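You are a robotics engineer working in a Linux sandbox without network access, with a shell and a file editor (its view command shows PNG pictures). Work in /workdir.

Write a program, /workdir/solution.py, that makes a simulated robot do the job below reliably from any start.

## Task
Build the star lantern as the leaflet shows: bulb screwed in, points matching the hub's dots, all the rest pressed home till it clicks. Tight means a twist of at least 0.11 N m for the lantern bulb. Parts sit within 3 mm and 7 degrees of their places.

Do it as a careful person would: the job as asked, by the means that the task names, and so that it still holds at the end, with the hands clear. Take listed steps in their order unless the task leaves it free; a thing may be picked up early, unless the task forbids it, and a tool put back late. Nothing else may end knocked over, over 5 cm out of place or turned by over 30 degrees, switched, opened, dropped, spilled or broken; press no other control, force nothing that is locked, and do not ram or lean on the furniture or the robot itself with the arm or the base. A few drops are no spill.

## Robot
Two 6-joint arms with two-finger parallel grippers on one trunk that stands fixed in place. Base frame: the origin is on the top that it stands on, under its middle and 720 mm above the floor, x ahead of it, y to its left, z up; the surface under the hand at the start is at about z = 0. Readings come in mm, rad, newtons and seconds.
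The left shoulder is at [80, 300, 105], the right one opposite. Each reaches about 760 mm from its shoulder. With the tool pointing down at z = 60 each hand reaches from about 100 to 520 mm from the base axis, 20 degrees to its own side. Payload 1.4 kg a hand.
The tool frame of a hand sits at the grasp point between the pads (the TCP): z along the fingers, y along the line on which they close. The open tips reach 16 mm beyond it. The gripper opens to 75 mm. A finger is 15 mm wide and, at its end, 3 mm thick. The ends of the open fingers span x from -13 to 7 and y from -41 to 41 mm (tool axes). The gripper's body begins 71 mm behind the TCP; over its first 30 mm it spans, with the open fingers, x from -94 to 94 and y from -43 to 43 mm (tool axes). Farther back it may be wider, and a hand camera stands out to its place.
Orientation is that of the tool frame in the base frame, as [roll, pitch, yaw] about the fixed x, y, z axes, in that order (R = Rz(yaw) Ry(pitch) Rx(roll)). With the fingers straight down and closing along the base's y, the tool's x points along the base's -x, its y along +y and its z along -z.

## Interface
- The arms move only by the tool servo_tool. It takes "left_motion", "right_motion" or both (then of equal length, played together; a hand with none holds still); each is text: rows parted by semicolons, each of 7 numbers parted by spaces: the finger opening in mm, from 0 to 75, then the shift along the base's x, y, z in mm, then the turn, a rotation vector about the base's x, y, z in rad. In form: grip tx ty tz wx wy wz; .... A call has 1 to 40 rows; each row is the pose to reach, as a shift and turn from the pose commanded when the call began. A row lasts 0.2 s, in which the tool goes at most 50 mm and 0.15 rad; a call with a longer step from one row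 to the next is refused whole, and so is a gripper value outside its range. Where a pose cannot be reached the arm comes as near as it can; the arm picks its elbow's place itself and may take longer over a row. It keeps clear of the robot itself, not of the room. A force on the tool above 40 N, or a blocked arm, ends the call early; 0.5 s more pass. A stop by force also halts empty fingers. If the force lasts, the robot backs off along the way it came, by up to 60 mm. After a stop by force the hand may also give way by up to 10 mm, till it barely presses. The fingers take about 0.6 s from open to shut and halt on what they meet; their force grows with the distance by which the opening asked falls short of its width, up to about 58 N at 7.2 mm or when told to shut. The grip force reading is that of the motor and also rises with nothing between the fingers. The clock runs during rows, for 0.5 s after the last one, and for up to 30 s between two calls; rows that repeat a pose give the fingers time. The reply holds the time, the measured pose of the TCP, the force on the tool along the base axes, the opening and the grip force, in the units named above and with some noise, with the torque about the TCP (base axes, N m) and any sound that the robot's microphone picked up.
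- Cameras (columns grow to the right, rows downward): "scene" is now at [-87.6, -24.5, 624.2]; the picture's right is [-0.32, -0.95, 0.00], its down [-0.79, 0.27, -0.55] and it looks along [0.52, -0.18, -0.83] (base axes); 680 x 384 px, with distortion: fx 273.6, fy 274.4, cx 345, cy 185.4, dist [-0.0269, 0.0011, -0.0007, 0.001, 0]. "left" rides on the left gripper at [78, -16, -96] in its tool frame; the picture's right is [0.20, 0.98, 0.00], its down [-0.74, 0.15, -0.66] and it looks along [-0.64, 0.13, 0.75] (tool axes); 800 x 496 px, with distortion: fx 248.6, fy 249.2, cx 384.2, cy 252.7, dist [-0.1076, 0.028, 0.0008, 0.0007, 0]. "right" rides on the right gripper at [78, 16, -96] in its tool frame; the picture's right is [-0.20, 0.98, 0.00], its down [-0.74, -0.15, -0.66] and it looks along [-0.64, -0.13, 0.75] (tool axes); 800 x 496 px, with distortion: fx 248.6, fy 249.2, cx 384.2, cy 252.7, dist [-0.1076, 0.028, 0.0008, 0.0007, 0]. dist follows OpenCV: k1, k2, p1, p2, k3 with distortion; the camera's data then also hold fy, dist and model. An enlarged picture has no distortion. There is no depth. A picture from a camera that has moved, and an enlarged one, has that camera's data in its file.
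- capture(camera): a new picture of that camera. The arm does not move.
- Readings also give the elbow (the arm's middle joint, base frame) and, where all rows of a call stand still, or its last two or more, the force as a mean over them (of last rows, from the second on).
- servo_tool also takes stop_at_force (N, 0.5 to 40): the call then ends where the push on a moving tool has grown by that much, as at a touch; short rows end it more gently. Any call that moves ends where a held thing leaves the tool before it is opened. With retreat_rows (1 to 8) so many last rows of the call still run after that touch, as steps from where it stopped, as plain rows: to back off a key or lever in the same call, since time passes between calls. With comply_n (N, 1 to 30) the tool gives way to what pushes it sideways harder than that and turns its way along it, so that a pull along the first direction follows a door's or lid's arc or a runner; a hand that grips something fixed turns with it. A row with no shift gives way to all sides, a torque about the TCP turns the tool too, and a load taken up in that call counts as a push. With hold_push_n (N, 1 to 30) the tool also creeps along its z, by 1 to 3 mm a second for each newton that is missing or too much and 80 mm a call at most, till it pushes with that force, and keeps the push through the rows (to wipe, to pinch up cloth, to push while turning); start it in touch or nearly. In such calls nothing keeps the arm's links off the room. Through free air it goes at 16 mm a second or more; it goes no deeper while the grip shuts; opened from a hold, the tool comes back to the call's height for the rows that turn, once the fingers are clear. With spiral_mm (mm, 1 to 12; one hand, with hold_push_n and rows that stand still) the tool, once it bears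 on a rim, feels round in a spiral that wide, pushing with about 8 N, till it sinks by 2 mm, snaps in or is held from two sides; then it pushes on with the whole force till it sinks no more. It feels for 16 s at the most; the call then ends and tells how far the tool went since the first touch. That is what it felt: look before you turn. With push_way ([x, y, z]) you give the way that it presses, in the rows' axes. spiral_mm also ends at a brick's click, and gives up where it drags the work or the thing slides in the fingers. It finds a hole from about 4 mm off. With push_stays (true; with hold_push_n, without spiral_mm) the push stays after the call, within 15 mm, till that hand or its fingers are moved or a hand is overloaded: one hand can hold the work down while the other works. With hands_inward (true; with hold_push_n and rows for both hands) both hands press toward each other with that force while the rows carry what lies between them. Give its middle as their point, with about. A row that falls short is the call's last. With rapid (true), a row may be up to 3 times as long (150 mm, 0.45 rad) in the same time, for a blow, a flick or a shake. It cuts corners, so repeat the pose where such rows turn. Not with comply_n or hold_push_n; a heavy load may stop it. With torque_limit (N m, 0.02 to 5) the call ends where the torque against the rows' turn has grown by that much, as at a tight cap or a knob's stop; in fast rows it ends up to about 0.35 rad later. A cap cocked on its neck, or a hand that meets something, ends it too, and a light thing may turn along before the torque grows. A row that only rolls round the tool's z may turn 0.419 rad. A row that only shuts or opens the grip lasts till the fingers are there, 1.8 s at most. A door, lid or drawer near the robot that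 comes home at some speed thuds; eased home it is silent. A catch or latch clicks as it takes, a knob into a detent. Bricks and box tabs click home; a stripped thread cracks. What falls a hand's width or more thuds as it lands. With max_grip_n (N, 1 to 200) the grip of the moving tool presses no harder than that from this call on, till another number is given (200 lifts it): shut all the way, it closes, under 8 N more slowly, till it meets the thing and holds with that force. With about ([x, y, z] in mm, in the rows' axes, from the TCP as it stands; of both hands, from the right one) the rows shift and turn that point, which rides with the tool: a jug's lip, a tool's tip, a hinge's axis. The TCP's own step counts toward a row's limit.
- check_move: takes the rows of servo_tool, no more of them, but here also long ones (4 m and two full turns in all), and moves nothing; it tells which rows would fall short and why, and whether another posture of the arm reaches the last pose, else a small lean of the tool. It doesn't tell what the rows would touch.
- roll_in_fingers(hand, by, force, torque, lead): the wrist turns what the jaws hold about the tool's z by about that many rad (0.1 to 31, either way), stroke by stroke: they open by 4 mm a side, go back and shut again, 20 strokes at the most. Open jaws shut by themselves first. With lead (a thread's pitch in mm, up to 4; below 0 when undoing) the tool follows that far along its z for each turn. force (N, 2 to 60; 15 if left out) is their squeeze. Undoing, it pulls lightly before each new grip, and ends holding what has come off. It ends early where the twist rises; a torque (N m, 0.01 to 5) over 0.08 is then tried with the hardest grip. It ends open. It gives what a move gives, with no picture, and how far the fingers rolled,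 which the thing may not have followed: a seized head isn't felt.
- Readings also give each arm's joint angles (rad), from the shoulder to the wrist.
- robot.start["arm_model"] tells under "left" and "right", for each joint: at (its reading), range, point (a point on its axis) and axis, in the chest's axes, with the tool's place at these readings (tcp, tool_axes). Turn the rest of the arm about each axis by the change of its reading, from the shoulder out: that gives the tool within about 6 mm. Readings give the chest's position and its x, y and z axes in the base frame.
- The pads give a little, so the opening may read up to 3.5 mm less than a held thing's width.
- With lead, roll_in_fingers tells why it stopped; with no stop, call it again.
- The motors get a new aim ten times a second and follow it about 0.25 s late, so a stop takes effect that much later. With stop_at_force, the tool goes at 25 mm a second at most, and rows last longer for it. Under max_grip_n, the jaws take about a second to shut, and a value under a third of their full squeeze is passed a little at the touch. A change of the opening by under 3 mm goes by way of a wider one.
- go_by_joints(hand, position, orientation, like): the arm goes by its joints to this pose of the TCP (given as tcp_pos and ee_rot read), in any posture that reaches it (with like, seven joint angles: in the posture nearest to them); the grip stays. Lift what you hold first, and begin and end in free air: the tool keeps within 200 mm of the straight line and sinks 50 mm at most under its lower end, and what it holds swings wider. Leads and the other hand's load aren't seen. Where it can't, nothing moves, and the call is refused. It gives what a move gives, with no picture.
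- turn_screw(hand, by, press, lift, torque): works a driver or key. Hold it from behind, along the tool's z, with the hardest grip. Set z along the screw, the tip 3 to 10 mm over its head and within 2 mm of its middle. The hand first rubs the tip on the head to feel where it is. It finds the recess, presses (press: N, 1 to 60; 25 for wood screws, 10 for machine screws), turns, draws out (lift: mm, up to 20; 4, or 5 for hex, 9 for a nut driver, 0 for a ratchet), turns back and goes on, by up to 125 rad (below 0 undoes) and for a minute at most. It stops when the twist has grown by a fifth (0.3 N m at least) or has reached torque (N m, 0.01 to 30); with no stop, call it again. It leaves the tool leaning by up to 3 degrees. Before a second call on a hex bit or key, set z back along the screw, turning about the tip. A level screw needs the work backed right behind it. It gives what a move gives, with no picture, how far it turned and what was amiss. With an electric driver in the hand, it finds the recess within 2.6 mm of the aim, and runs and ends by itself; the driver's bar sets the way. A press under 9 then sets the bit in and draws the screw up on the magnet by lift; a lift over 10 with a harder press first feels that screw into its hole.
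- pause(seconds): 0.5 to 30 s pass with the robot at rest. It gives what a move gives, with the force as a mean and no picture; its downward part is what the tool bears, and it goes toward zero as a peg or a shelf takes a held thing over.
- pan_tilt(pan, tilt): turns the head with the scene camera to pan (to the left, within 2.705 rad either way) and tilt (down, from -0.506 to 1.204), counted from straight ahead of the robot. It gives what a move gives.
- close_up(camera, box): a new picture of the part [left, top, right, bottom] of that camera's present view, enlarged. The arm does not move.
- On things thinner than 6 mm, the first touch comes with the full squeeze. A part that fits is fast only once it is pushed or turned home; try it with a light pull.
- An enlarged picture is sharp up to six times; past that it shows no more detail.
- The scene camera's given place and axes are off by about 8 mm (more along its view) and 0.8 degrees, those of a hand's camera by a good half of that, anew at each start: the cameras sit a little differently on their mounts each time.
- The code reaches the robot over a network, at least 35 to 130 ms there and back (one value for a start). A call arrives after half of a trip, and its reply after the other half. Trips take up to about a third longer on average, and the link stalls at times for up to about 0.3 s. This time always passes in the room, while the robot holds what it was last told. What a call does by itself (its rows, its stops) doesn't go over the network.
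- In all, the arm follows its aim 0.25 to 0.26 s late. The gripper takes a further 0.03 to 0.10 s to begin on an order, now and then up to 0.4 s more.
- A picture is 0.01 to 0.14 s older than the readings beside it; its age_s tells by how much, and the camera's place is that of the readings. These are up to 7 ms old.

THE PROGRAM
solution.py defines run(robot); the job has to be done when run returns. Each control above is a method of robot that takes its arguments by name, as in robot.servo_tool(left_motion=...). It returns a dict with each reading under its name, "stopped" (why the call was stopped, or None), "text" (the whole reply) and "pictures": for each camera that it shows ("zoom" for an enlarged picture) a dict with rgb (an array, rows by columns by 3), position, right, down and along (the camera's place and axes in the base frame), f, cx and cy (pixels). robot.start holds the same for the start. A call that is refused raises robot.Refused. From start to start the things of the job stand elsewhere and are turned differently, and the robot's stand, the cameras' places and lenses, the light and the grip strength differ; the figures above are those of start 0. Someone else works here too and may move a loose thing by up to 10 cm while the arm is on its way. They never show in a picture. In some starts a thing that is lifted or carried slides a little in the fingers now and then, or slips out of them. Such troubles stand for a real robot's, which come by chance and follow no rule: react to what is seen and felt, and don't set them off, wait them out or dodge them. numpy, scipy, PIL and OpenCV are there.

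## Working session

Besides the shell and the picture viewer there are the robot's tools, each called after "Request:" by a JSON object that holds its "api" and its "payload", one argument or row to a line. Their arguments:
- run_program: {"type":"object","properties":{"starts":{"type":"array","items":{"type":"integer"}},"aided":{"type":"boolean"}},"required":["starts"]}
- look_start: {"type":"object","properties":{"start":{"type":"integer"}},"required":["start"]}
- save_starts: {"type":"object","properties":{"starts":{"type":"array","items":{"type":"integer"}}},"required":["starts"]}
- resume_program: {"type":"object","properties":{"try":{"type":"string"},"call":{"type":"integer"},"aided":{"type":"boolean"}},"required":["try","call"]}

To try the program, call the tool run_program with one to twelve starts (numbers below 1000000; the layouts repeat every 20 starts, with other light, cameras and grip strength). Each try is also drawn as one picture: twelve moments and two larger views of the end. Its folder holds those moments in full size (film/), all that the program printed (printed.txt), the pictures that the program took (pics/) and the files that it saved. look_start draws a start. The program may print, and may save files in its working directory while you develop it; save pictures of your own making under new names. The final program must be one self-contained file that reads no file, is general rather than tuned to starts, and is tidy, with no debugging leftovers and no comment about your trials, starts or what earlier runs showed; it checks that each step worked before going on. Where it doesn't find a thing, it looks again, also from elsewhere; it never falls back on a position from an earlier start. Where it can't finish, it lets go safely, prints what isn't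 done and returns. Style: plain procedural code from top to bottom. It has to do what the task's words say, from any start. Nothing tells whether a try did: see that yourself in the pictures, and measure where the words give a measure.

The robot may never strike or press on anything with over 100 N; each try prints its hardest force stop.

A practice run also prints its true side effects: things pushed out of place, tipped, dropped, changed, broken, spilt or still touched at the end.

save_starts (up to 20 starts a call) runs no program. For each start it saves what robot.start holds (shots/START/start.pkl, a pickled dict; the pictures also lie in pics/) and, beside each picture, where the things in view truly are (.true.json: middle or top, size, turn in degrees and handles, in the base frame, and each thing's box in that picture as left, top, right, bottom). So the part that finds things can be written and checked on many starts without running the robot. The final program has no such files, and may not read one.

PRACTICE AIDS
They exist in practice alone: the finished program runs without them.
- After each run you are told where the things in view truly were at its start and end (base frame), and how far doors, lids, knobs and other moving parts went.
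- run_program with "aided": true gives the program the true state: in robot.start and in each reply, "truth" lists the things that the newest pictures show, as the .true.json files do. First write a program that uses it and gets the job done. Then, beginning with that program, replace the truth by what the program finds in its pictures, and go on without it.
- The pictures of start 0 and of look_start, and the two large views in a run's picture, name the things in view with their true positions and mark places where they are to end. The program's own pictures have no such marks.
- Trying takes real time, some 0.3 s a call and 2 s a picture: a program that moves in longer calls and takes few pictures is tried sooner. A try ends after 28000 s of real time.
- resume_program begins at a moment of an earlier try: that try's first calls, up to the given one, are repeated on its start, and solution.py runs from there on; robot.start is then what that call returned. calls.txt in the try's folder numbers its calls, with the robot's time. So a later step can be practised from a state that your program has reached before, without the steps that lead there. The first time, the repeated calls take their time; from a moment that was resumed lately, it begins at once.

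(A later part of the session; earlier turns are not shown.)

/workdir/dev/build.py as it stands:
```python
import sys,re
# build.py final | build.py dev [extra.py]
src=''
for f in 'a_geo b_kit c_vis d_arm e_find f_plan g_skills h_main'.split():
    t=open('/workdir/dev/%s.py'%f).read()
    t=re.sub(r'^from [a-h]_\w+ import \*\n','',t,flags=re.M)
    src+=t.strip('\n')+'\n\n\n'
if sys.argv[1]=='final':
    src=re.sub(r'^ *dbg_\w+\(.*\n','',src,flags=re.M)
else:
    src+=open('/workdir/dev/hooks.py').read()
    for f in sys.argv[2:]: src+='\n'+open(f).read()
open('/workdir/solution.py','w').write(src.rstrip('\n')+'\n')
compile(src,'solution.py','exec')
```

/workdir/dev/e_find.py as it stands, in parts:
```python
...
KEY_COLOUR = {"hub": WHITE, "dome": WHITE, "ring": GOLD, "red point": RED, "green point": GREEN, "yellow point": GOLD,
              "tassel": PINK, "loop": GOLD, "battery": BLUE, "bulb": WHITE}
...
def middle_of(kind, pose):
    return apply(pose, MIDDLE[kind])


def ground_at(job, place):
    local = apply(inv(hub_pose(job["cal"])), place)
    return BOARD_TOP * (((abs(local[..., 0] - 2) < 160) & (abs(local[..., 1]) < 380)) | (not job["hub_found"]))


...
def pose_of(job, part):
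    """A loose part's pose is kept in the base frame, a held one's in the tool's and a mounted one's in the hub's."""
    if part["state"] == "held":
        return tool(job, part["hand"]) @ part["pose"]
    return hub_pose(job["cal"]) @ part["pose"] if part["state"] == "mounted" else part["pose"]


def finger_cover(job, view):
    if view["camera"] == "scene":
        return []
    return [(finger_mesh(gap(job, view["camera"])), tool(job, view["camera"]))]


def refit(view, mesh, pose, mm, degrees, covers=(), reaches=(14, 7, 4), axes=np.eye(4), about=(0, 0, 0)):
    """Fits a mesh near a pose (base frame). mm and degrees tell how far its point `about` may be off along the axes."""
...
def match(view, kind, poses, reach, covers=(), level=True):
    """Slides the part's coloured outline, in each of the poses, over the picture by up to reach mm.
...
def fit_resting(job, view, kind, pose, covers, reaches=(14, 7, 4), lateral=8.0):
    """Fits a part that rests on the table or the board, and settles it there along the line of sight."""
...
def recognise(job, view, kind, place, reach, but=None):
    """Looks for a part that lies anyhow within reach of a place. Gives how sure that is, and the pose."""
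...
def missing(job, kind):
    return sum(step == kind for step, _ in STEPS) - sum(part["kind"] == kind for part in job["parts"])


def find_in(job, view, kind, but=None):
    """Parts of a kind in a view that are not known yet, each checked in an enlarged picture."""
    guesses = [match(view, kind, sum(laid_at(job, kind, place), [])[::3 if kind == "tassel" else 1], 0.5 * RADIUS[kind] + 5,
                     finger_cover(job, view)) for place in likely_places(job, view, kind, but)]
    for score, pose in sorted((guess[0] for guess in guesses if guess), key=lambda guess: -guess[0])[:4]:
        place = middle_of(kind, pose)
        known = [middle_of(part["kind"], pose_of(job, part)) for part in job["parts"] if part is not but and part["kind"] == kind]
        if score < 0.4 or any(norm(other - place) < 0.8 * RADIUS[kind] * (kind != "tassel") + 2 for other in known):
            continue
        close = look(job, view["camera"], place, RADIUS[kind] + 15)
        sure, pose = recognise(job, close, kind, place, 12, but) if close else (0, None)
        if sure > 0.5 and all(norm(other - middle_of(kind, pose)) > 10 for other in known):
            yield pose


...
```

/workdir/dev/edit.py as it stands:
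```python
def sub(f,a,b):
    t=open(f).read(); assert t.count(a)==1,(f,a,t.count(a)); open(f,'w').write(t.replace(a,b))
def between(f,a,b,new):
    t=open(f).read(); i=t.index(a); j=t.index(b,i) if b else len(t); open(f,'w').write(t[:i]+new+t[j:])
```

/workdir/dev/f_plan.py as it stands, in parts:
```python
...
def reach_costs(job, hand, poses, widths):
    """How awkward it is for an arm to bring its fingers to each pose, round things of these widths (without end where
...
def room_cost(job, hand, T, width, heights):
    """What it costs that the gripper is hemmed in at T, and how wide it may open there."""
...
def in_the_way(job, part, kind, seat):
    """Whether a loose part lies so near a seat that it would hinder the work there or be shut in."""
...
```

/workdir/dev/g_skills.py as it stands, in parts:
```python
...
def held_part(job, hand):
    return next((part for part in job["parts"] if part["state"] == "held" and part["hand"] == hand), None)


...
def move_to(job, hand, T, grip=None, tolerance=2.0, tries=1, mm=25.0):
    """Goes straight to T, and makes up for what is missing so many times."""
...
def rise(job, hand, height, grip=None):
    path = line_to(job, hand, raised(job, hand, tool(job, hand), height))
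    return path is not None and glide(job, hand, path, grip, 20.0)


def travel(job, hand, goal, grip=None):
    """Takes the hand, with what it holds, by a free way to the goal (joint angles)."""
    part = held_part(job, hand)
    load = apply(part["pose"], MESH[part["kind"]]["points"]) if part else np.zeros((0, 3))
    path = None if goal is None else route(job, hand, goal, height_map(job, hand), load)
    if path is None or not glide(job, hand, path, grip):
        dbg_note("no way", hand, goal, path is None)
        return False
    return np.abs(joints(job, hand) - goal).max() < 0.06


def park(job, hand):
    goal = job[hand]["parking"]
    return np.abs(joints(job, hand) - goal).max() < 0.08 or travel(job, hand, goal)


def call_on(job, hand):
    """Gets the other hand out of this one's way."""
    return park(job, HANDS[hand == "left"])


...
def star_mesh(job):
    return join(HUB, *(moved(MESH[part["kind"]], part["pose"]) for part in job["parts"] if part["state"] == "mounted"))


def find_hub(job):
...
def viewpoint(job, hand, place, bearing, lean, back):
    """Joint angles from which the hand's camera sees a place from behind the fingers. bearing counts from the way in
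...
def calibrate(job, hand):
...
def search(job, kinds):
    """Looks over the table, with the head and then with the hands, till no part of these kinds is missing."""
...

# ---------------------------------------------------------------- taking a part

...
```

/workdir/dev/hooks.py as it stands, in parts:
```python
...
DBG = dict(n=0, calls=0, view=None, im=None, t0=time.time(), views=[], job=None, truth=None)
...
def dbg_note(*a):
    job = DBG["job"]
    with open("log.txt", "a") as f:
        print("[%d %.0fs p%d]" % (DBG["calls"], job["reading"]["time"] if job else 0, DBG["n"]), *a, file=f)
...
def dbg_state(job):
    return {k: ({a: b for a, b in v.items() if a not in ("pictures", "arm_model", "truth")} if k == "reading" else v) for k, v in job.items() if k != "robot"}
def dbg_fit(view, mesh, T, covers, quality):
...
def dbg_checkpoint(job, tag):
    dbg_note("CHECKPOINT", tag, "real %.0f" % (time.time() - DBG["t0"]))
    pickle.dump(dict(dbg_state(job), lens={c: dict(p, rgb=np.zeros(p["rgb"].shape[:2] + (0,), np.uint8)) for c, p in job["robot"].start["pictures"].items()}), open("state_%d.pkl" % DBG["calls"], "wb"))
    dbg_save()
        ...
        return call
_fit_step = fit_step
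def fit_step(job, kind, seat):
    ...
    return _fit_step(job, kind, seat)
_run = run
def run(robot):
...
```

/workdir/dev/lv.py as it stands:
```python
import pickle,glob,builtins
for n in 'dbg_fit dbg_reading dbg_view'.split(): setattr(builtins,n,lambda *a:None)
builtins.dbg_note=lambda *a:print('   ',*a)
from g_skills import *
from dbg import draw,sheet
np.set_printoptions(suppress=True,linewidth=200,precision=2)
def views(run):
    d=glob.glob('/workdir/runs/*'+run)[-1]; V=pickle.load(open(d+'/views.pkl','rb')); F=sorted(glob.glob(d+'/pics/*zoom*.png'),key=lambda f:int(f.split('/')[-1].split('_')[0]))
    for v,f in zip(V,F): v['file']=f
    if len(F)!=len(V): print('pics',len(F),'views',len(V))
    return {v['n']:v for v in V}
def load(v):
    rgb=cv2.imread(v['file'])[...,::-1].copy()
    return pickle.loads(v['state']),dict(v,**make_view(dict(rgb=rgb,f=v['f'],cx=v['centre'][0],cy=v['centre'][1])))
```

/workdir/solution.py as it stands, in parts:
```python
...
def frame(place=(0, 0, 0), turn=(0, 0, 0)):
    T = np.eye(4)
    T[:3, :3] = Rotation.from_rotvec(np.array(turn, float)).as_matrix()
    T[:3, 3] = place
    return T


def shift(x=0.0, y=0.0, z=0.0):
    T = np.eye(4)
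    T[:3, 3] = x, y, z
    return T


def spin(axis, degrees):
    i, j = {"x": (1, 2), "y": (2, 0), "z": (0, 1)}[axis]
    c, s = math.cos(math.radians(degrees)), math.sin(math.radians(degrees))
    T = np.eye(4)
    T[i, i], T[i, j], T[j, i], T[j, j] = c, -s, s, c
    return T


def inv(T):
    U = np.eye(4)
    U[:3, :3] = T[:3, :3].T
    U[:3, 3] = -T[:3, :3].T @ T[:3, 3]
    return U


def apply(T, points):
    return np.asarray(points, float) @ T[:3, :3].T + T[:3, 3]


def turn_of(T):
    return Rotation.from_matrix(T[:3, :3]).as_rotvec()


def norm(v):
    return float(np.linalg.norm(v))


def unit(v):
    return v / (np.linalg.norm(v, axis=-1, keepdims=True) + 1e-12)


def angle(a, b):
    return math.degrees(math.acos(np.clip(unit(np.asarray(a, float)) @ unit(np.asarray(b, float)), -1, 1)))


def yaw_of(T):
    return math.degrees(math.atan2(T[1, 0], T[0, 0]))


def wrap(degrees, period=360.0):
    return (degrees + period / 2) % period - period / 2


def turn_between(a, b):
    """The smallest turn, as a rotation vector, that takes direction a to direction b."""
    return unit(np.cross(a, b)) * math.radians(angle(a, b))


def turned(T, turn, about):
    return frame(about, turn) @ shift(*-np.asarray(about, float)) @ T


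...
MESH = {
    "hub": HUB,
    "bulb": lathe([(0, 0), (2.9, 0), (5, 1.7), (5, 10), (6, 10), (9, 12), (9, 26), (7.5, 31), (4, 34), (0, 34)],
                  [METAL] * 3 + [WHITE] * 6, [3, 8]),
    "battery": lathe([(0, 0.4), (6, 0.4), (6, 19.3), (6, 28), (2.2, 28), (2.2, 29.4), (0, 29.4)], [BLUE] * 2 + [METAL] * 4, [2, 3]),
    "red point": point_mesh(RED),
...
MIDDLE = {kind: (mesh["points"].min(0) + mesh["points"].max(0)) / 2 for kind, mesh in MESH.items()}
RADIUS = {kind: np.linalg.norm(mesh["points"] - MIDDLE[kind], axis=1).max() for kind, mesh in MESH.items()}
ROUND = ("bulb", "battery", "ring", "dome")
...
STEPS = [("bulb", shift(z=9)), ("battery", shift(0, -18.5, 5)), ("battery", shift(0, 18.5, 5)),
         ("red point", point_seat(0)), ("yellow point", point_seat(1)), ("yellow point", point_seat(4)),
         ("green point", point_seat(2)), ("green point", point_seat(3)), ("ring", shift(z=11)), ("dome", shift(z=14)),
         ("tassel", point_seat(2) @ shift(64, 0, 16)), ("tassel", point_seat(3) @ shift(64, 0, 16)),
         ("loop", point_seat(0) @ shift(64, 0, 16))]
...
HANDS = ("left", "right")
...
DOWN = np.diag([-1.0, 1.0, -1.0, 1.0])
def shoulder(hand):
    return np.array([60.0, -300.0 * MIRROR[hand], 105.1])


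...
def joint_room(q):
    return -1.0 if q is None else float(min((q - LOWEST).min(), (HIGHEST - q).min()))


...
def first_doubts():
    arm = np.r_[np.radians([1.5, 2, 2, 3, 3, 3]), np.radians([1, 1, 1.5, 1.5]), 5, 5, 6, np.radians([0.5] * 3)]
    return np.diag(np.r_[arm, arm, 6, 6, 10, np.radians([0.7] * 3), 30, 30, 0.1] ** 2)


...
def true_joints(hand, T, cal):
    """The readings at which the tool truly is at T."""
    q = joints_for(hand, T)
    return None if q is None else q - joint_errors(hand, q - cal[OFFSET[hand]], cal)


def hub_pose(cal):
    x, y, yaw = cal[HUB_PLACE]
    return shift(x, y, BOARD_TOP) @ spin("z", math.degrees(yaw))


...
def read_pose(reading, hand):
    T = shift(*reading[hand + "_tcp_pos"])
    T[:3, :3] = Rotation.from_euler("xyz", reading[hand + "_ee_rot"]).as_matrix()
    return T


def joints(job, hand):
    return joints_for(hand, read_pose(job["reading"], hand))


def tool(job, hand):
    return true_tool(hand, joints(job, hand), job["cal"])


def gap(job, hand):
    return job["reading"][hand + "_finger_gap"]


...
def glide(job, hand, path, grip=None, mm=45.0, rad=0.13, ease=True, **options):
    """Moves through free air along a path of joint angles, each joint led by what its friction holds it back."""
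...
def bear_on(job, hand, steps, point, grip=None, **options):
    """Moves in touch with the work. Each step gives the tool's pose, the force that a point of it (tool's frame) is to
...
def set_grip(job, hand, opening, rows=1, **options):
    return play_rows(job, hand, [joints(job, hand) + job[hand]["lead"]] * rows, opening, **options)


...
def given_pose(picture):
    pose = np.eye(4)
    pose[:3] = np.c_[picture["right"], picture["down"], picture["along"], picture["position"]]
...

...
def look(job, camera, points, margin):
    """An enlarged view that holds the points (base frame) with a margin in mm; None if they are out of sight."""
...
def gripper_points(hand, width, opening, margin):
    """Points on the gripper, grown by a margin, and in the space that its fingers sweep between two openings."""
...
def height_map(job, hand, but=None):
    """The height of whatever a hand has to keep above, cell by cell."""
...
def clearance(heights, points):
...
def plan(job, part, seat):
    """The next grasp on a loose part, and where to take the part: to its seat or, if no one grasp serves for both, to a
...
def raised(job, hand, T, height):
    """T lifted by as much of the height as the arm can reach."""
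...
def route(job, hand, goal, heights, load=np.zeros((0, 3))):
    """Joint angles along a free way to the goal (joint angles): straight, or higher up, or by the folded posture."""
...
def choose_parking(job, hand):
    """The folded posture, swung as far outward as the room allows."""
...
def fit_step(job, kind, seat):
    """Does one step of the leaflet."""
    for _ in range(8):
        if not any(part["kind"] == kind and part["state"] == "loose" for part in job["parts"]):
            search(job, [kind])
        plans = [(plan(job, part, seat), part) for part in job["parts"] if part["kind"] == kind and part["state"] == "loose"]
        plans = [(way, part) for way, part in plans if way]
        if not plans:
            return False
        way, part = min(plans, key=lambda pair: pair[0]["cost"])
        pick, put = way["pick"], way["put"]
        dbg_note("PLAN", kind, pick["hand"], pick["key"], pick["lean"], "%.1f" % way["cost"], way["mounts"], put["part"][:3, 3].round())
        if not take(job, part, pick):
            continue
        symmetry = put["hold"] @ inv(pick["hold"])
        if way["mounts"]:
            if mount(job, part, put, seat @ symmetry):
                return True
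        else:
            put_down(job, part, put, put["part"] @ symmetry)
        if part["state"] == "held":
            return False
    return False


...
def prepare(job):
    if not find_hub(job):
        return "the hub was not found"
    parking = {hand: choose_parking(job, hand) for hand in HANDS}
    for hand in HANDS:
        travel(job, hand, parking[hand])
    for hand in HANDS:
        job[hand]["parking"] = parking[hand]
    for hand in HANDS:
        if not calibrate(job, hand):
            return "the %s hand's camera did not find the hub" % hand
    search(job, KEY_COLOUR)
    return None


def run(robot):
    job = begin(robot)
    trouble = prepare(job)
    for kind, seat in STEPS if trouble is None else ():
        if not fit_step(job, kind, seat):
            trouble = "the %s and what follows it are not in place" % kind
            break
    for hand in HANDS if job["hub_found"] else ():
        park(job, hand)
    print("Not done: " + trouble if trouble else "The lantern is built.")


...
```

```bash
cd /workdir/dev; python3 - <<'E'
from edit import *
sub('g_skills.py','path = None if goal is None else route(','path = None if goal is None or joint_room(goal) < 0 else route(')
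between('g_skills.py','# ---------------------------------------------------------------- taking a part',None,'''# ---------------------------------------------------------------- taking a part and putting it down

SQUEEZE = 30
UP = np.array([0.0, 0.0, 1.0])


def forget(job, part):
    job["parts"] = [other for other in job["parts"] if other is not part]
    return False


def sight_loose(job, hand, part):
    """Finds a loose part anew with a hand's camera. One that is not near its place any more is forgotten."""
    kind, old = part["kind"], part["pose"]
    place = middle_of(kind, old)
    view = look(job, hand, place, RADIUS[kind] + 22)
    sure, pose = recognise(job, view, kind, place, 20, part) if view else (0, None)
    if sure < 0.5:
        view = look(job, hand, place, RADIUS[kind] + 130)
        pose = next(find_in(job, view, kind, part), None) if view else None
    if pose is None:
        job["mirages"].append((kind, place))
        return forget(job, part)
    if kind in ROUND and angle(old[:3, 2], pose[:3, 2]) < 20:
        pose[:3, :3] = frame(turn=turn_between(old[:3, 2], pose[:3, 2]))[:3, :3] @ old[:3, :3]
    part["pose"] = pose
    return True


def take(job, part, grasp):
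    """Grips a loose part and lifts it. Gives False if it isn't in the hand; what was seen of it is then noted."""
    hand, kind = grasp["hand"], part["kind"]
    above = raised(job, hand, grasp["goal"], 55)
    if not (call_on(job, hand) and travel(job, hand, true_joints(hand, above, job["cal"]), grasp["opening"])):
        job["failures"].append((hand, grasp["goal"]))
        return False
    if not sight_loose(job, hand, part):
        return False
    (cost,), (goal,) = reach_costs(job, hand, np.array([part["pose"] @ grasp["tool"]]), np.array([grasp["width"]]))
    more, opening = room_cost(job, hand, goal, grasp["width"], height_map(job, hand, part)) if cost < math.inf else (0, None)
    change = norm(turn_of(goal @ inv(grasp["goal"])))
    dbg_note("seen from above", kind, (goal - grasp["goal"])[:3, 3].round(1), np.degrees(turn_of(goal @ inv(grasp["goal"]))).round(1), cost, more)
    if cost + more > grasp["cost"] + 5 or change > 0.35 or norm((goal - grasp["goal"])[:3, 3]) > 25:
        job["failures"].append((hand, grasp["goal"]))
        return False
    hold = inv(part["pose"]) @ goal
    top = apply(part["pose"], MESH[kind]["points"])[:, 2].max()
    for height in (np.clip(top + 4 - apply(goal, [0, 0, 16])[2], 12, 24), 0, 0, 0):
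        if not move_to(job, hand, shift(z=height) @ part["pose"] @ hold, opening, tries=2):
            break
        view = look(job, hand, middle_of(kind, part["pose"]), RADIUS[kind] + 8)
        pose, quality, _ = fit_resting(job, view, kind, part["pose"], finger_cover(job, view), (20, 10, 5), 3.0) if view else (None, 0, 0)
        if quality < 0.3:
            break
        part["pose"] = pose
        off = apply(inv(tool(job, hand)) @ shift(z=height) @ pose @ hold, grasp["centre"]) - grasp["centre"]
        dbg_note("approach", round(height), "quality %.2f" % quality, "off", off.round(1))
        if height == 0 and (np.abs(off) < [2.2, 3.0, 1.5]).all():
            return grip(job, hand, part, grasp)
    else:
        return grip(job, hand, part, grasp)
    job["failures"].append((hand, grasp["goal"]))
    rise(job, hand, 45)
    return False


def grip(job, hand, part, grasp):
    kind, origin = part["kind"], tool(job, hand)
    seen = inv(origin) @ part["pose"]
    opening = job[hand]["grip"]
    set_grip(job, hand, 0, max_grip_n=SQUEEZE)
    dbg_note("gripped", kind, gap(job, hand), job["reading"][hand + "_grasp_force"])
    if not -3.5 < gap(job, hand) - grasp["width"] < 1.5:
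        set_grip(job, hand, opening)
        job["failures"].append((hand, grasp["goal"]))
        rise(job, hand, 45)
        return False
    centre = apply(grasp["hold"], grasp["centre"])
    at = apply(seen, centre)
    if kind in ROUND:
        turn = turn_between(seen[:3, 2], seen[:3, 2] * [1, 0, 1])
    else:
        turn = turn_between(seen[:3, :3] @ grasp["hold"][:3, 1], [0, 1, 0])
    part.update(state="held", hand=hand, pose=shift(y=-at[1]) @ turned(seen, turn, at), centre=centre, width=gap(job, hand),
                origin=origin, opening=opening)
    rise(job, hand, 45)
    return check_hold(job, part, first=True)


def still_held(job, part):
    """Whether the fingers still have the part; if not, they open and it is forgotten."""
    if gap(job, part["hand"]) > part["width"] - 3.5:
        return True
    dbg_note("LOST", part["kind"], gap(job, part["hand"]))
    set_grip(job, part["hand"], part["opening"])
    return forget(job, part)


def sight_held(job, view, part, covers=(), first=False):
    """Finds how the part sits in the fingers. After the first time it is taken to stay so, unless it has plainly slid."""
    kind, T = part["kind"], tool(job, part["hand"])
    old = T @ part["pose"]
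    at = apply(old, part["centre"])
    covers = finger_cover(job, view) + list(covers)

    def fit(guess, mm, degrees, reaches):
        return refit(view, MESH[kind], guess, mm, degrees, covers, reaches, T, part["centre"])[:2]

    pose, quality = fit(old, (2, 0.6, 1.5), (1.2, 4, 1.2), (20, 10, 5)) if first else fit(old, 0.15, 0.2, (4,))
    ray = unit(at - view["pose"][:3, 3])
    pose = shift(*-0.5 * ray * (ray @ (apply(pose, part["centre"]) - at))) @ pose if first else old
    if first and kind in ("tassel", "loop") or quality < (0.45 if first else 0.8 * part["quality"]):
        guesses = [turned(old, T[:3, 1] * a, at) for a in np.radians([0, -8, 8, -16, 16, -28, 28])]
        least = quality + (0.03 if first else 0.1)
        for _, guess in match(view, kind, guesses, 15, covers, level=False)[:4]:
            slid, better = fit(guess, (5, 1, 4), (1.2, 6, 1.2), (24, 12, 6, 4))
            if better > least:
                pose, quality, least = slid, better, better
    change = inv(T) @ pose @ inv(part["pose"])
    dbg_note("held", kind, "%.2f" % quality, (apply(change, apply(inv(T), at)) - apply(inv(T), at)).round(1), np.degrees(turn_of(change)).round(1))
    part.update(pose=inv(T) @ pose, quality=quality if first else part["quality"])


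def check_hold(job, part, first=False):
    if not still_held(job, part):
        return False
    sight_held(job, look(job, part["hand"], apply(pose_of(job, part), MESH[part["kind"]]["points"]), 10), part, first=first)
    return True


def carry(job, part, T, height):
    """Takes the held part to where the tool is so high above T."""
    hand = part["hand"]
    arrived = travel(job, hand, true_joints(hand, raised(job, hand, T, height), job["cal"]))
    if not arrived and still_held(job, part):
        arrived = travel(job, hand, true_joints(hand, raised(job, hand, T, height), job["cal"]))
    return still_held(job, part) and arrived


def let_go(job, part, opening):
    hand = part["hand"]
    bear_on(job, hand, [(tool(job, hand), 0 * UP, 3)], UP)
    part.update(state="loose", pose=pose_of(job, part))
    set_grip(job, hand, opening)
    rise(job, hand, 45)


def set_down(job, part, T, opening):
    """Lowers the held part from above the tool's pose T till it bears on the ground, and lets go."""
    hand = part["hand"]
    move_to(job, hand, shift(z=5) @ T)
    bear_on(job, hand, [(T, 0 * UP, 3), (shift(z=-2) @ T, -1.2 * UP, 5)], apply(part["pose"], part["centre"]))
    let_go(job, part, opening)


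def put_down(job, part, put, goal):
    """Sets the held part down so that it rests at the goal."""
    if carry(job, part, goal @ inv(part["pose"]), 40) and check_hold(job, part):
        T = goal @ inv(part["pose"])
        set_down(job, part, T if joint_room(true_joints(part["hand"], T, job["cal"])) > 0.02 else put["goal"], put["opening"])


def put_back(job, part):
    """Sets the held part down where it was taken; failing that, right under the hand."""
    if carry(job, part, part["origin"], 40):
        set_down(job, part, part["origin"], part["opening"])
    elif any(other is part for other in job["parts"]):
        points = apply(pose_of(job, part), MESH[part["kind"]]["points"])
        set_down(job, part, shift(z=-max(0.0, clearance(height_map(job, part["hand"]), points))) @ tool(job, part["hand"]), part["opening"])
''')
E
cat > g2_mount.py <<'E'
from g_skills import *
# ---------------------------------------------------------------- mounting a part

# For each kind: how far above its seat it first meets the star, the radius of its joint (below 0 where the part has the
# hole), the tilt with which it is felt in, and the bearings along which it may slide.
ANY_WAY = (0, 135, 270, 45, 180, 315, 90, 225)
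JOINT = {"bulb": (7.8, 5, 10, ANY_WAY), "battery": (9.7, 6, 12, ANY_WAY), "ring": (7.3, -32, 4, ANY_WAY),
         "dome": (17, -36, 4, ANY_WAY), "tassel": (5.5, -3.6, 12, (45, -45)), "loop": (5.5, -3.6, 12, (45, -135, -45, 135)),
         **{kind: (7.5, -3, 7, (0,)) for kind in ("red point", "yellow point", "green point")}}


def joint_of(kind):
    """The point of a part that has to meet its seat."""
    return np.array([-9.4, 0, 5.3] if "point" in kind else [0, 0, 0], float)


def sight_star(job, view, star, about, covers):
    """The star's pose as a hand's camera sees it near a guess; None if it doesn't."""
    mesh = star_mesh(job)
    pose, quality, _ = refit(view, mesh, star, (3, 3, 2), 0.6, covers, (24, 12, 6, 4), about=about)
    for a in np.arange(6) * math.pi / 3 if quality < 0.4 else ():
        other, better, _ = refit(view, mesh, shift(7 * math.cos(a), 7 * math.sin(a)) @ star, (4, 4, 2), (0.6, 0.6, 2), covers, (24, 12, 6, 4), about=about)
        pose, quality = (other, better) if better > quality + 0.05 else (pose, quality)
    dbg_note("star", "%.2f" % quality, (apply(pose, about) - apply(star, about)).round(1), np.degrees(turn_of(pose @ inv(star))).round(1))
    return pose if quality > 0.25 else None


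def sight_seat(job, part, star, seat, span=28):
    """Sees the held part and the star in one picture. Gives the star's pose, or None."""
    kind, hand = part["kind"], part["hand"]
    about = apply(seat, joint_of(kind))
    around = apply(star, about) + [[x, y, 0] for x in (-span, span) for y in (-span, span)]
    view = look(job, hand, np.vstack([apply(pose_of(job, part), MESH[kind]["points"]), around]), 5)
    sight_held(job, view, part, [(star_mesh(job), star)])
    covers = finger_cover(job, view) + [(MESH[kind], pose_of(job, part))]
    star = sight_star(job, view, star, about, covers)
    if star is not None and kind in ("tassel", "loop"):
        point = carrier(job, seat)
        pose, quality, _ = refit(view, MESH[point["kind"]], star @ point["pose"], (0.3, 0.3, 0.15), (0.2, 0.2, 2), covers, (24, 12, 6, 4),
                                 about=joint_of(point["kind"]))
        dbg_note("carrier", "%.2f" % quality, np.degrees(turn_of(inv(point["seat"]) @ inv(star) @ pose)).round(1))
        point["pose"] = inv(star) @ pose if quality > 0.3 else point["pose"]
    return star


def carrier(job, seat):
    """The point on whose tip a seat lies."""
    return min((part for part in job["parts"] if part["state"] == "mounted" and "point" in part["kind"]),
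               key=lambda part: norm(apply(part["seat"], [64, 0, 16]) - seat[:3, 3]))


def true_seat(job, kind, star, seat):
    """A seat in the base frame. Those on the points' tips move with the points' play."""
    if kind in ("tassel", "loop"):
        point = carrier(job, seat)
        return star @ point["pose"] @ inv(point["seat"]) @ seat
    return star @ seat


def off_seat(kind, pose, base):
    """How far a part is from its seat: the shift of its joint, and the turn in degrees."""
    turn = turn_between(base[:3, 2], pose[:3, 2]) if kind in ROUND else turn_of(pose @ inv(base))
    return apply(pose, joint_of(kind)) - apply(base, joint_of(kind)), np.degrees(turn)


def tilted(part, base, way, along, height, tilt):
    """The tool's pose that holds the part over its entry, shifted along a way and tilted about the edge that is to catch."""
    entry, radius = JOINT[part["kind"]][:2]
    pivot = apply(base, joint_of(part["kind"])) + radius * way
    turn = np.cross(UP, way) * math.radians(tilt) * np.sign(radius)
    return shift(*(way * along + UP * (entry + height))) @ turned(base, turn, pivot) @ inv(part["pose"])


def ways_in(job, part, base):
    """The ways along which the part can be felt in, each with its tilt; the best first."""
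    hand = part["hand"]
    _, _, full, bearings = JOINT[part["kind"]]
    heights = height_map(job, hand)
    points = gripper_points(hand, round(part["width"]), round(part["width"]), 1)
    for share in (1, 0.6, 0.3, 0):
        ways = []
        for bearing in bearings:
            way = (base @ spin("z", bearing))[:3, 0]
            poses = [tilted(part, base, way, 0, height, share * full) for height in (-2, 9)]
            room = min(joint_room(true_joints(hand, T, job["cal"])) for T in poses)
            if room > 0.03 and (share == 0 or clearance(heights, apply(poses[0], points)) > 0):
                ways.append((room < 0.15, way, share * full))
        if ways:
            return [(way, tilt) for _, way, tilt in sorted(ways, key=lambda way: way[0])]
    return []


def feel_in(job, part, star, seat, way, tilt):
    """Lowers the tilted part beside its entry, slides it along till the edges meet, rights it and lets it sink.
    Gives the star's pose, or None."""
    kind, hand = part["kind"], part["hand"]
    entry, radius = JOINT[kind][:2]
    dip = abs(radius) * math.sin(math.radians(tilt))
    start = 4.0 if "point" in kind else -1.8 if abs(radius) < 5 else -2.5

    def pose(along, height, share=1.0):
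        return tilted(part, true_seat(job, kind, star, seat), way, along, height, share * tilt)

    def bear(*steps):
        bear_on(job, hand, steps, apply(part["pose"], joint_of(kind)))
        return sight_seat(job, part, star, seat) if still_held(job, part) else None

    move_to(job, hand, pose(start, 9), tries=0)
    star = sight_seat(job, part, star, seat) if still_held(job, part) else None
    if star is None:
        return None
    move_to(job, hand, pose(start, 3), tolerance=1.0, mm=5.0)
    star = bear((pose(start, -dip - 1), -0.5 * UP, 3), (pose(start, -dip - 1.5), -UP, 2))
    if star is None:
        return None
    dbg_state_of(job, part, star, seat, "touch", way, tilt)
    steps = []
    if "point" in kind:
        steps = [(pose(-1.3, 0), -1.3 * way - 0.3 * UP, 7), (pose(-1.3, -1), -0.5 * way - UP, 2)]
    return bear(*steps, (pose(0, -2 * dip - 0.5), 1.5 * way - UP, 6), (pose(0, -2 * dip - 0.5, 0.5), 1.5 * way - UP, 4),
                (pose(0, -3, 0), way - UP, 4), (pose(0, -4, 0), -2 * UP, 4))


def press_home(job, part, star, seat, clicks):
    """Presses the part down, harder and harder, till it clicks; a point only till it lies on the board."""
    kind, hand = part["kind"], part["hand"]
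    T = true_seat(job, kind, star, seat) @ inv(part["pose"])
    for force in (4,) if "point" in kind else (3, 7, 12, 18, 26):
        if job["clicks"] == clicks:
            bear_on(job, hand, [(T, -force * UP, 3), (T, -force * UP, 1)], apply(part["pose"], joint_of(kind)))
            dbg_state_of(job, part, star, seat, "press %d clicks %d" % (force, job["clicks"] - clicks))
    if job["clicks"] > clicks:
        bear_on(job, hand, [(T, -6 * UP, 3)], apply(part["pose"], joint_of(kind)))


def holds_fast(job, part):
    """Tries the part with a light pull."""
    hand = part["hand"]
    bear_on(job, hand, [(tool(job, hand), 0 * UP, 3)], UP)
    T = tool(job, hand)
    bear_on(job, hand, [(shift(z=3) @ T, 3 * UP, 5)], apply(part["pose"], joint_of(part["kind"])))
    dbg_note("pull", (tool(job, hand) - T)[:3, 3].round(1))
    return tool(job, hand)[2, 3] - T[2, 3] < 3.5


def sight_mounted(job, hand, part, star, seat):
    """Looks at a part that has been let go on its seat. Gives how far it is off that seat, or None if it isn't seen."""
    kind = part["kind"]
    base = true_seat(job, kind, star, seat)
    view = look(job, hand, apply(base, MIDDLE[kind]), RADIUS[kind] + 35)
    covers = finger_cover(job, view) if view else []
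    star = sight_star(job, view, star, apply(seat, joint_of(kind)), covers + [(MESH[kind], base)]) if view else None
    if star is None:
        return None
    base = true_seat(job, kind, star, seat)
    fits = [refit(view, MESH[kind], guess, (1.5, 1.5, 1.5), 3, covers + [(star_mesh(job), star)], (20, 10, 5), about=joint_of(kind))
            for guess in (base, shift(z=JOINT[kind][0]) @ base)]
    pose, quality, _ = max(fits, key=lambda fit: fit[1])
    dbg_note("RESULT", kind, "%.2f %.2f" % (fits[0][1], fits[1][1]), *(v.round(1) for v in off_seat(kind, pose, base)))
    part["pose"] = pose
    return off_seat(kind, pose, base) if quality > 0.25 else None


def screw_in(job, hand, star):
    """Turns the bulb, which stands in its socket, clockwise stroke by stroke till it is tight."""
    def pose(yaw):
        return star @ shift(z=30) @ spin("z", yaw) @ DOWN @ shift(-1, 0, -11)

    def turn(first, last, **options):
        yaws = np.linspace(first, last, 1 + math.ceil((first - last) / 2.3))[1:]
        return bear_on(job, hand, [(pose(yaw), -0.5 * UP, 1) for yaw in yaws], UP, **options)

    def yaw_now():
        return middle + wrap(yaw_of(inv(star) @ tool(job, hand) @ inv(DOWN)) - middle)

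    way = star[:2, 3] - shoulder(hand)[:2]
    middle = math.degrees(math.atan2(way[1], way[0])) - yaw_of(star)
    yaws = [yaw for yaw in middle + np.arange(-95, 96, 5) if joint_room(true_joints(hand, pose(yaw), job["cal"])) > 0.08]
    if len(yaws) < 10 or not travel(job, hand, true_joints(hand, raised(job, hand, pose(yaws[-1]), 40), job["cal"]), 34):
        return False
    view = look(job, hand, star[:3, 3], 70)
    star = sight_star(job, view, star, np.zeros(3), finger_cover(job, view) + [(MESH["bulb"], star @ shift(z=14))])
    if star is None or not move_to(job, hand, pose(yaws[-1])):
        return False
    turned_by, tight = 0.0, False
    while turned_by < 1300 and not tight:
        set_grip(job, hand, 0, max_grip_n=12)
        dbg_note("stroke", round(turned_by), gap(job, hand), tbulb())
        if abs(gap(job, hand) - 17.5) > 2.5:
            break
        for _ in range(12):
            first = yaw_now()
            if tight or first < yaws[0] + 5:
                break
            free = turn(first, max(yaws[0], first - 88), torque_limit=0.3)
            turned_by += max(1.0, first - yaw_now())
            dbg_note("turned", round(turned_by), free, job["reading"][hand + "_moment"], tbulb())
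            if not free or job["reading"][hand + "_moment"][2] > 0.25:
                first = yaw_now()
                bear_on(job, hand, [(pose(first - 4), -0.5 * UP, 3), (pose(first - 4), -0.5 * UP, 2)], UP)
                tight = job["reading"][hand + "_moment"][2] > 0.3 and first - yaw_now() < 2.8
                dbg_note("twist", tight, first - yaw_now(), job["reading"][hand + "_moment"], tbulb())
        bear_on(job, hand, [(tool(job, hand), 0 * UP, 2)], UP)
        set_grip(job, hand, 34)
        if not tight:
            glide(job, hand, [true_joints(hand, pose(yaw), job["cal"]) for yaw in yaws if yaw > yaw_now()] or [joints(job, hand)])
    set_grip(job, hand, 34)
    rise(job, hand, 45)
    return tight


def mount(job, part, put, seat):
    """Brings the held part to its seat and makes it fast there. If that fails it may still be in the hand."""
    hand, kind = part["hand"], part["kind"]
    star, clicks = hub_pose(job["cal"]), job["clicks"]
    if not carry(job, part, star @ seat @ inv(part["pose"]), JOINT[kind][0] + 30):
        job["failures"].append((hand, put["goal"]))
        return False
    star = sight_seat(job, part, star, seat, 60)
    ways = ways_in(job, part, star @ seat) if star is not None else []
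    dbg_checkpoint(job, "hover " + kind)
    for way, tilt in (ways * 4)[:4]:
        star = feel_in(job, part, star, seat, way, tilt)
        if star is None:
            break
        dbg_state_of(job, part, star, seat, "felt in")
        off, _ = off_seat(kind, pose_of(job, part), true_seat(job, kind, star, seat))
        if job["clicks"] > clicks or (off[2] < JOINT[kind][0] - 1.6 and norm(off[:2]) < 3):
            if kind != "bulb":
                press_home(job, part, star, seat, clicks)
            if kind == "bulb" or "point" in kind or job["clicks"] > clicks or holds_fast(job, part):
                let_go(job, part, put["opening"])
                off = sight_mounted(job, hand, part, star, seat)
                if kind == "bulb":
                    return screw_in(job, hand, star)
                return job["clicks"] > clicks or (off is not None and norm(off[0]) < 4 and norm(off[1]) < 5)
        rise(job, hand, 12)
    job["failures"].append((hand, put["goal"]))
    rise(job, hand, 30)
    return False
E
cat > h_main.py <<'E'
from g2_mount import *
# ---------------------------------------------------------------- the job

def loose_parts(job, kind=None):
    return [part for part in job["parts"] if part["state"] == "loose" and kind in (None, part["kind"])]


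def look_closer(job, part):
    """Has the nearer hand look at a part for which there seems to be no way."""
    place = middle_of(part["kind"], part["pose"])
    hand = min(HANDS, key=lambda arm: norm(place - shoulder(arm)))
    part["looks"] = part.get("looks", 0) + 1
    if call_on(job, hand) and travel(job, hand, viewpoint(job, hand, place, 35 * (-1) ** part["looks"], 10, 30)):
        sight_loose(job, hand, part)


def next_move(job, kind, seat):
    """The plan for what has to be moved next: a part that is in the way, else one of the kind for the seat."""
    own = loose_parts(job, kind)
    hindering = [part for part in loose_parts(job) if in_the_way(job, part, kind, seat)]
    if len(hindering) == 1 and hindering[0]["kind"] == kind:
        own, hindering = hindering, []
    for part in hindering:
        way = plan(job, part, dict(STEPS)[part["kind"]], aside=True)
        if way:
            return way
    return min(filter(None, (plan(job, part, seat) for part in own)), key=lambda way: way["cost"], default=None)


def fit_step(job, kind, seat):
    """Does one step of the leaflet."""
    for _ in range(14):
        if not loose_parts(job, kind) and not search(job, [kind]) and not loose_parts(job, kind):
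            return False
        way = next_move(job, kind, seat)
        if way is None:
            dbg_note("NO PLAN", kind, [(middle_of(kind, part["pose"]).round(), part["pose"][2, :3].round(2)) for part in loose_parts(job, kind)])
            if min(part.get("looks", 0) for part in loose_parts(job, kind)) > 1:
                return False
            for part in loose_parts(job, kind):
                look_closer(job, part)
            continue
        part, pick, put = way["part"], way["pick"], way["put"]
        dbg_note("PLAN", part["kind"], pick["hand"], pick["key"], pick["lean"], "%.1f" % way["cost"], way["mounts"], put["part"][:3, 3].round(), put["part"][2, :3].round(1))
        if not take(job, part, pick):
            continue
        symmetry = put["hold"] @ inv(pick["hold"])
        if not way["mounts"]:
            put_down(job, part, put, put["part"] @ symmetry)
        elif mount(job, part, put, seat @ symmetry):
            part.update(state="mounted", pose=seat, seat=seat)
            return True
        if held_part(job, pick["hand"]):
            put_back(job, part)
    return False


def begin(robot):
    start = robot.start
    job = dict(robot=robot, reading=start, clicks=0, cal=np.zeros(41), doubts=first_doubts(), hub_found=False, parts=[],
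               failures=[], mirages=[], scene_pose=given_pose(start["pictures"]["scene"]))
    for hand in HANDS:
        job[hand] = dict(grip=min(75.0, gap(job, hand)), lead=np.zeros(6), seen=False,
                         mount=inv(read_pose(start, hand)) @ given_pose(start["pictures"][hand]))
    return job


def prepare(job):
    if not find_hub(job):
        return "the hub was not found"
    parking = {hand: choose_parking(job, hand) for hand in HANDS}
    for hand in HANDS:
        travel(job, hand, parking[hand])
    for hand in HANDS:
        job[hand]["parking"] = parking[hand]
    for hand in HANDS:
        if not calibrate(job, hand):
            return "the %s hand's camera did not find the hub" % hand
    search(job, KEY_COLOUR)
    return None


def run(robot):
    job = begin(robot)
    trouble = prepare(job)
    for kind, seat in STEPS if trouble is None else ():
        if not fit_step(job, kind, seat):
            trouble = "the %s and what follows it are not in place" % kind
            break
    for hand in HANDS if job["hub_found"] else ():
        park(job, hand)
    print("Not done: " + trouble if trouble else "The lantern is built.")
E
python3 - <<'E'
from edit import *
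sub('build.py','g_skills h_main','g_skills g2_mount h_main')
sub('build.py',"^from [a-h]_\\w+","^from [a-h]2?_\\w+")
sub('lv.py','from g_skills import *','from h_main import *')
sub('lv.py',"'dbg_fit dbg_reading dbg_view'","'dbg_fit dbg_reading dbg_view dbg_state_of dbg_checkpoint'")
sub('e_find.py','''        if score < 0.4 or any(''','''        known += [other for sort, other in job["mirages"] if sort == kind and view["camera"] == "scene"]
        if score < 0.4 or any(''')
between('hooks.py','_fit_step = fit_step','_run = run','''NAME = {'red star point':'red point','yellow star point':'yellow point','green star point':'green point','lantern bulb':'bulb','short battery':'battery','locking ring':'ring','lantern dome':'dome','tassel':'tassel','hanging loop':'loop'}
def tbulb():
    t = [t for t in DBG["truth"] or [] if "bulb" in t["name"]]
    return (t[0]["centre"], t[0]["yaw"], t[0]["tilt"]) if t else None
def dbg_state_of(job, part, star, seat, tag, *more):
    kind = part["kind"]
    off, turn = off_seat(kind, pose_of(job, part), true_seat(job, kind, star, seat))
    way = more[0] if more else seat[:3, 0]
    dbg_note("  >>", kind, tag, np.array([off @ way, off @ np.cross(UP, way), off[2] - JOINT[kind][0]]).round(1), turn.round(1), *(np.round(m, 2) for m in more))
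def dbg_stock(job):
    for part in job["parts"]:
        dbg_note("STOCK", part["kind"], middle_of(part["kind"], pose_of(job, part)).round(), pose_of(job, part)[2, :3].round(2))
    dbg_note("MISSING", [k for k in KEY_COLOUR if missing(job, k) > 0])
_prepare = prepare
def prepare(job):
    r = _prepare(job); dbg_stock(job); return r
_fit_step = fit_step
def fit_step(job, kind, seat):
    dbg_checkpoint(job, kind)
    t = job["reading"]["time"]
    ok = _fit_step(job, kind, seat)
    dbg_note("STEP", kind, ok, "%.0fs" % (job["reading"]["time"] - t))
    if not ok: print("FAILED", kind)
    return ok or "point" not in kind
''')
E
python3 build.py dev && python3 -c "
import sys; sys.path.insert(0,'..'); import solution" ; python3 -m pyflakes ../solution.py 2>&1 | head
```

```text
python3.13: No module named pyflakes
```

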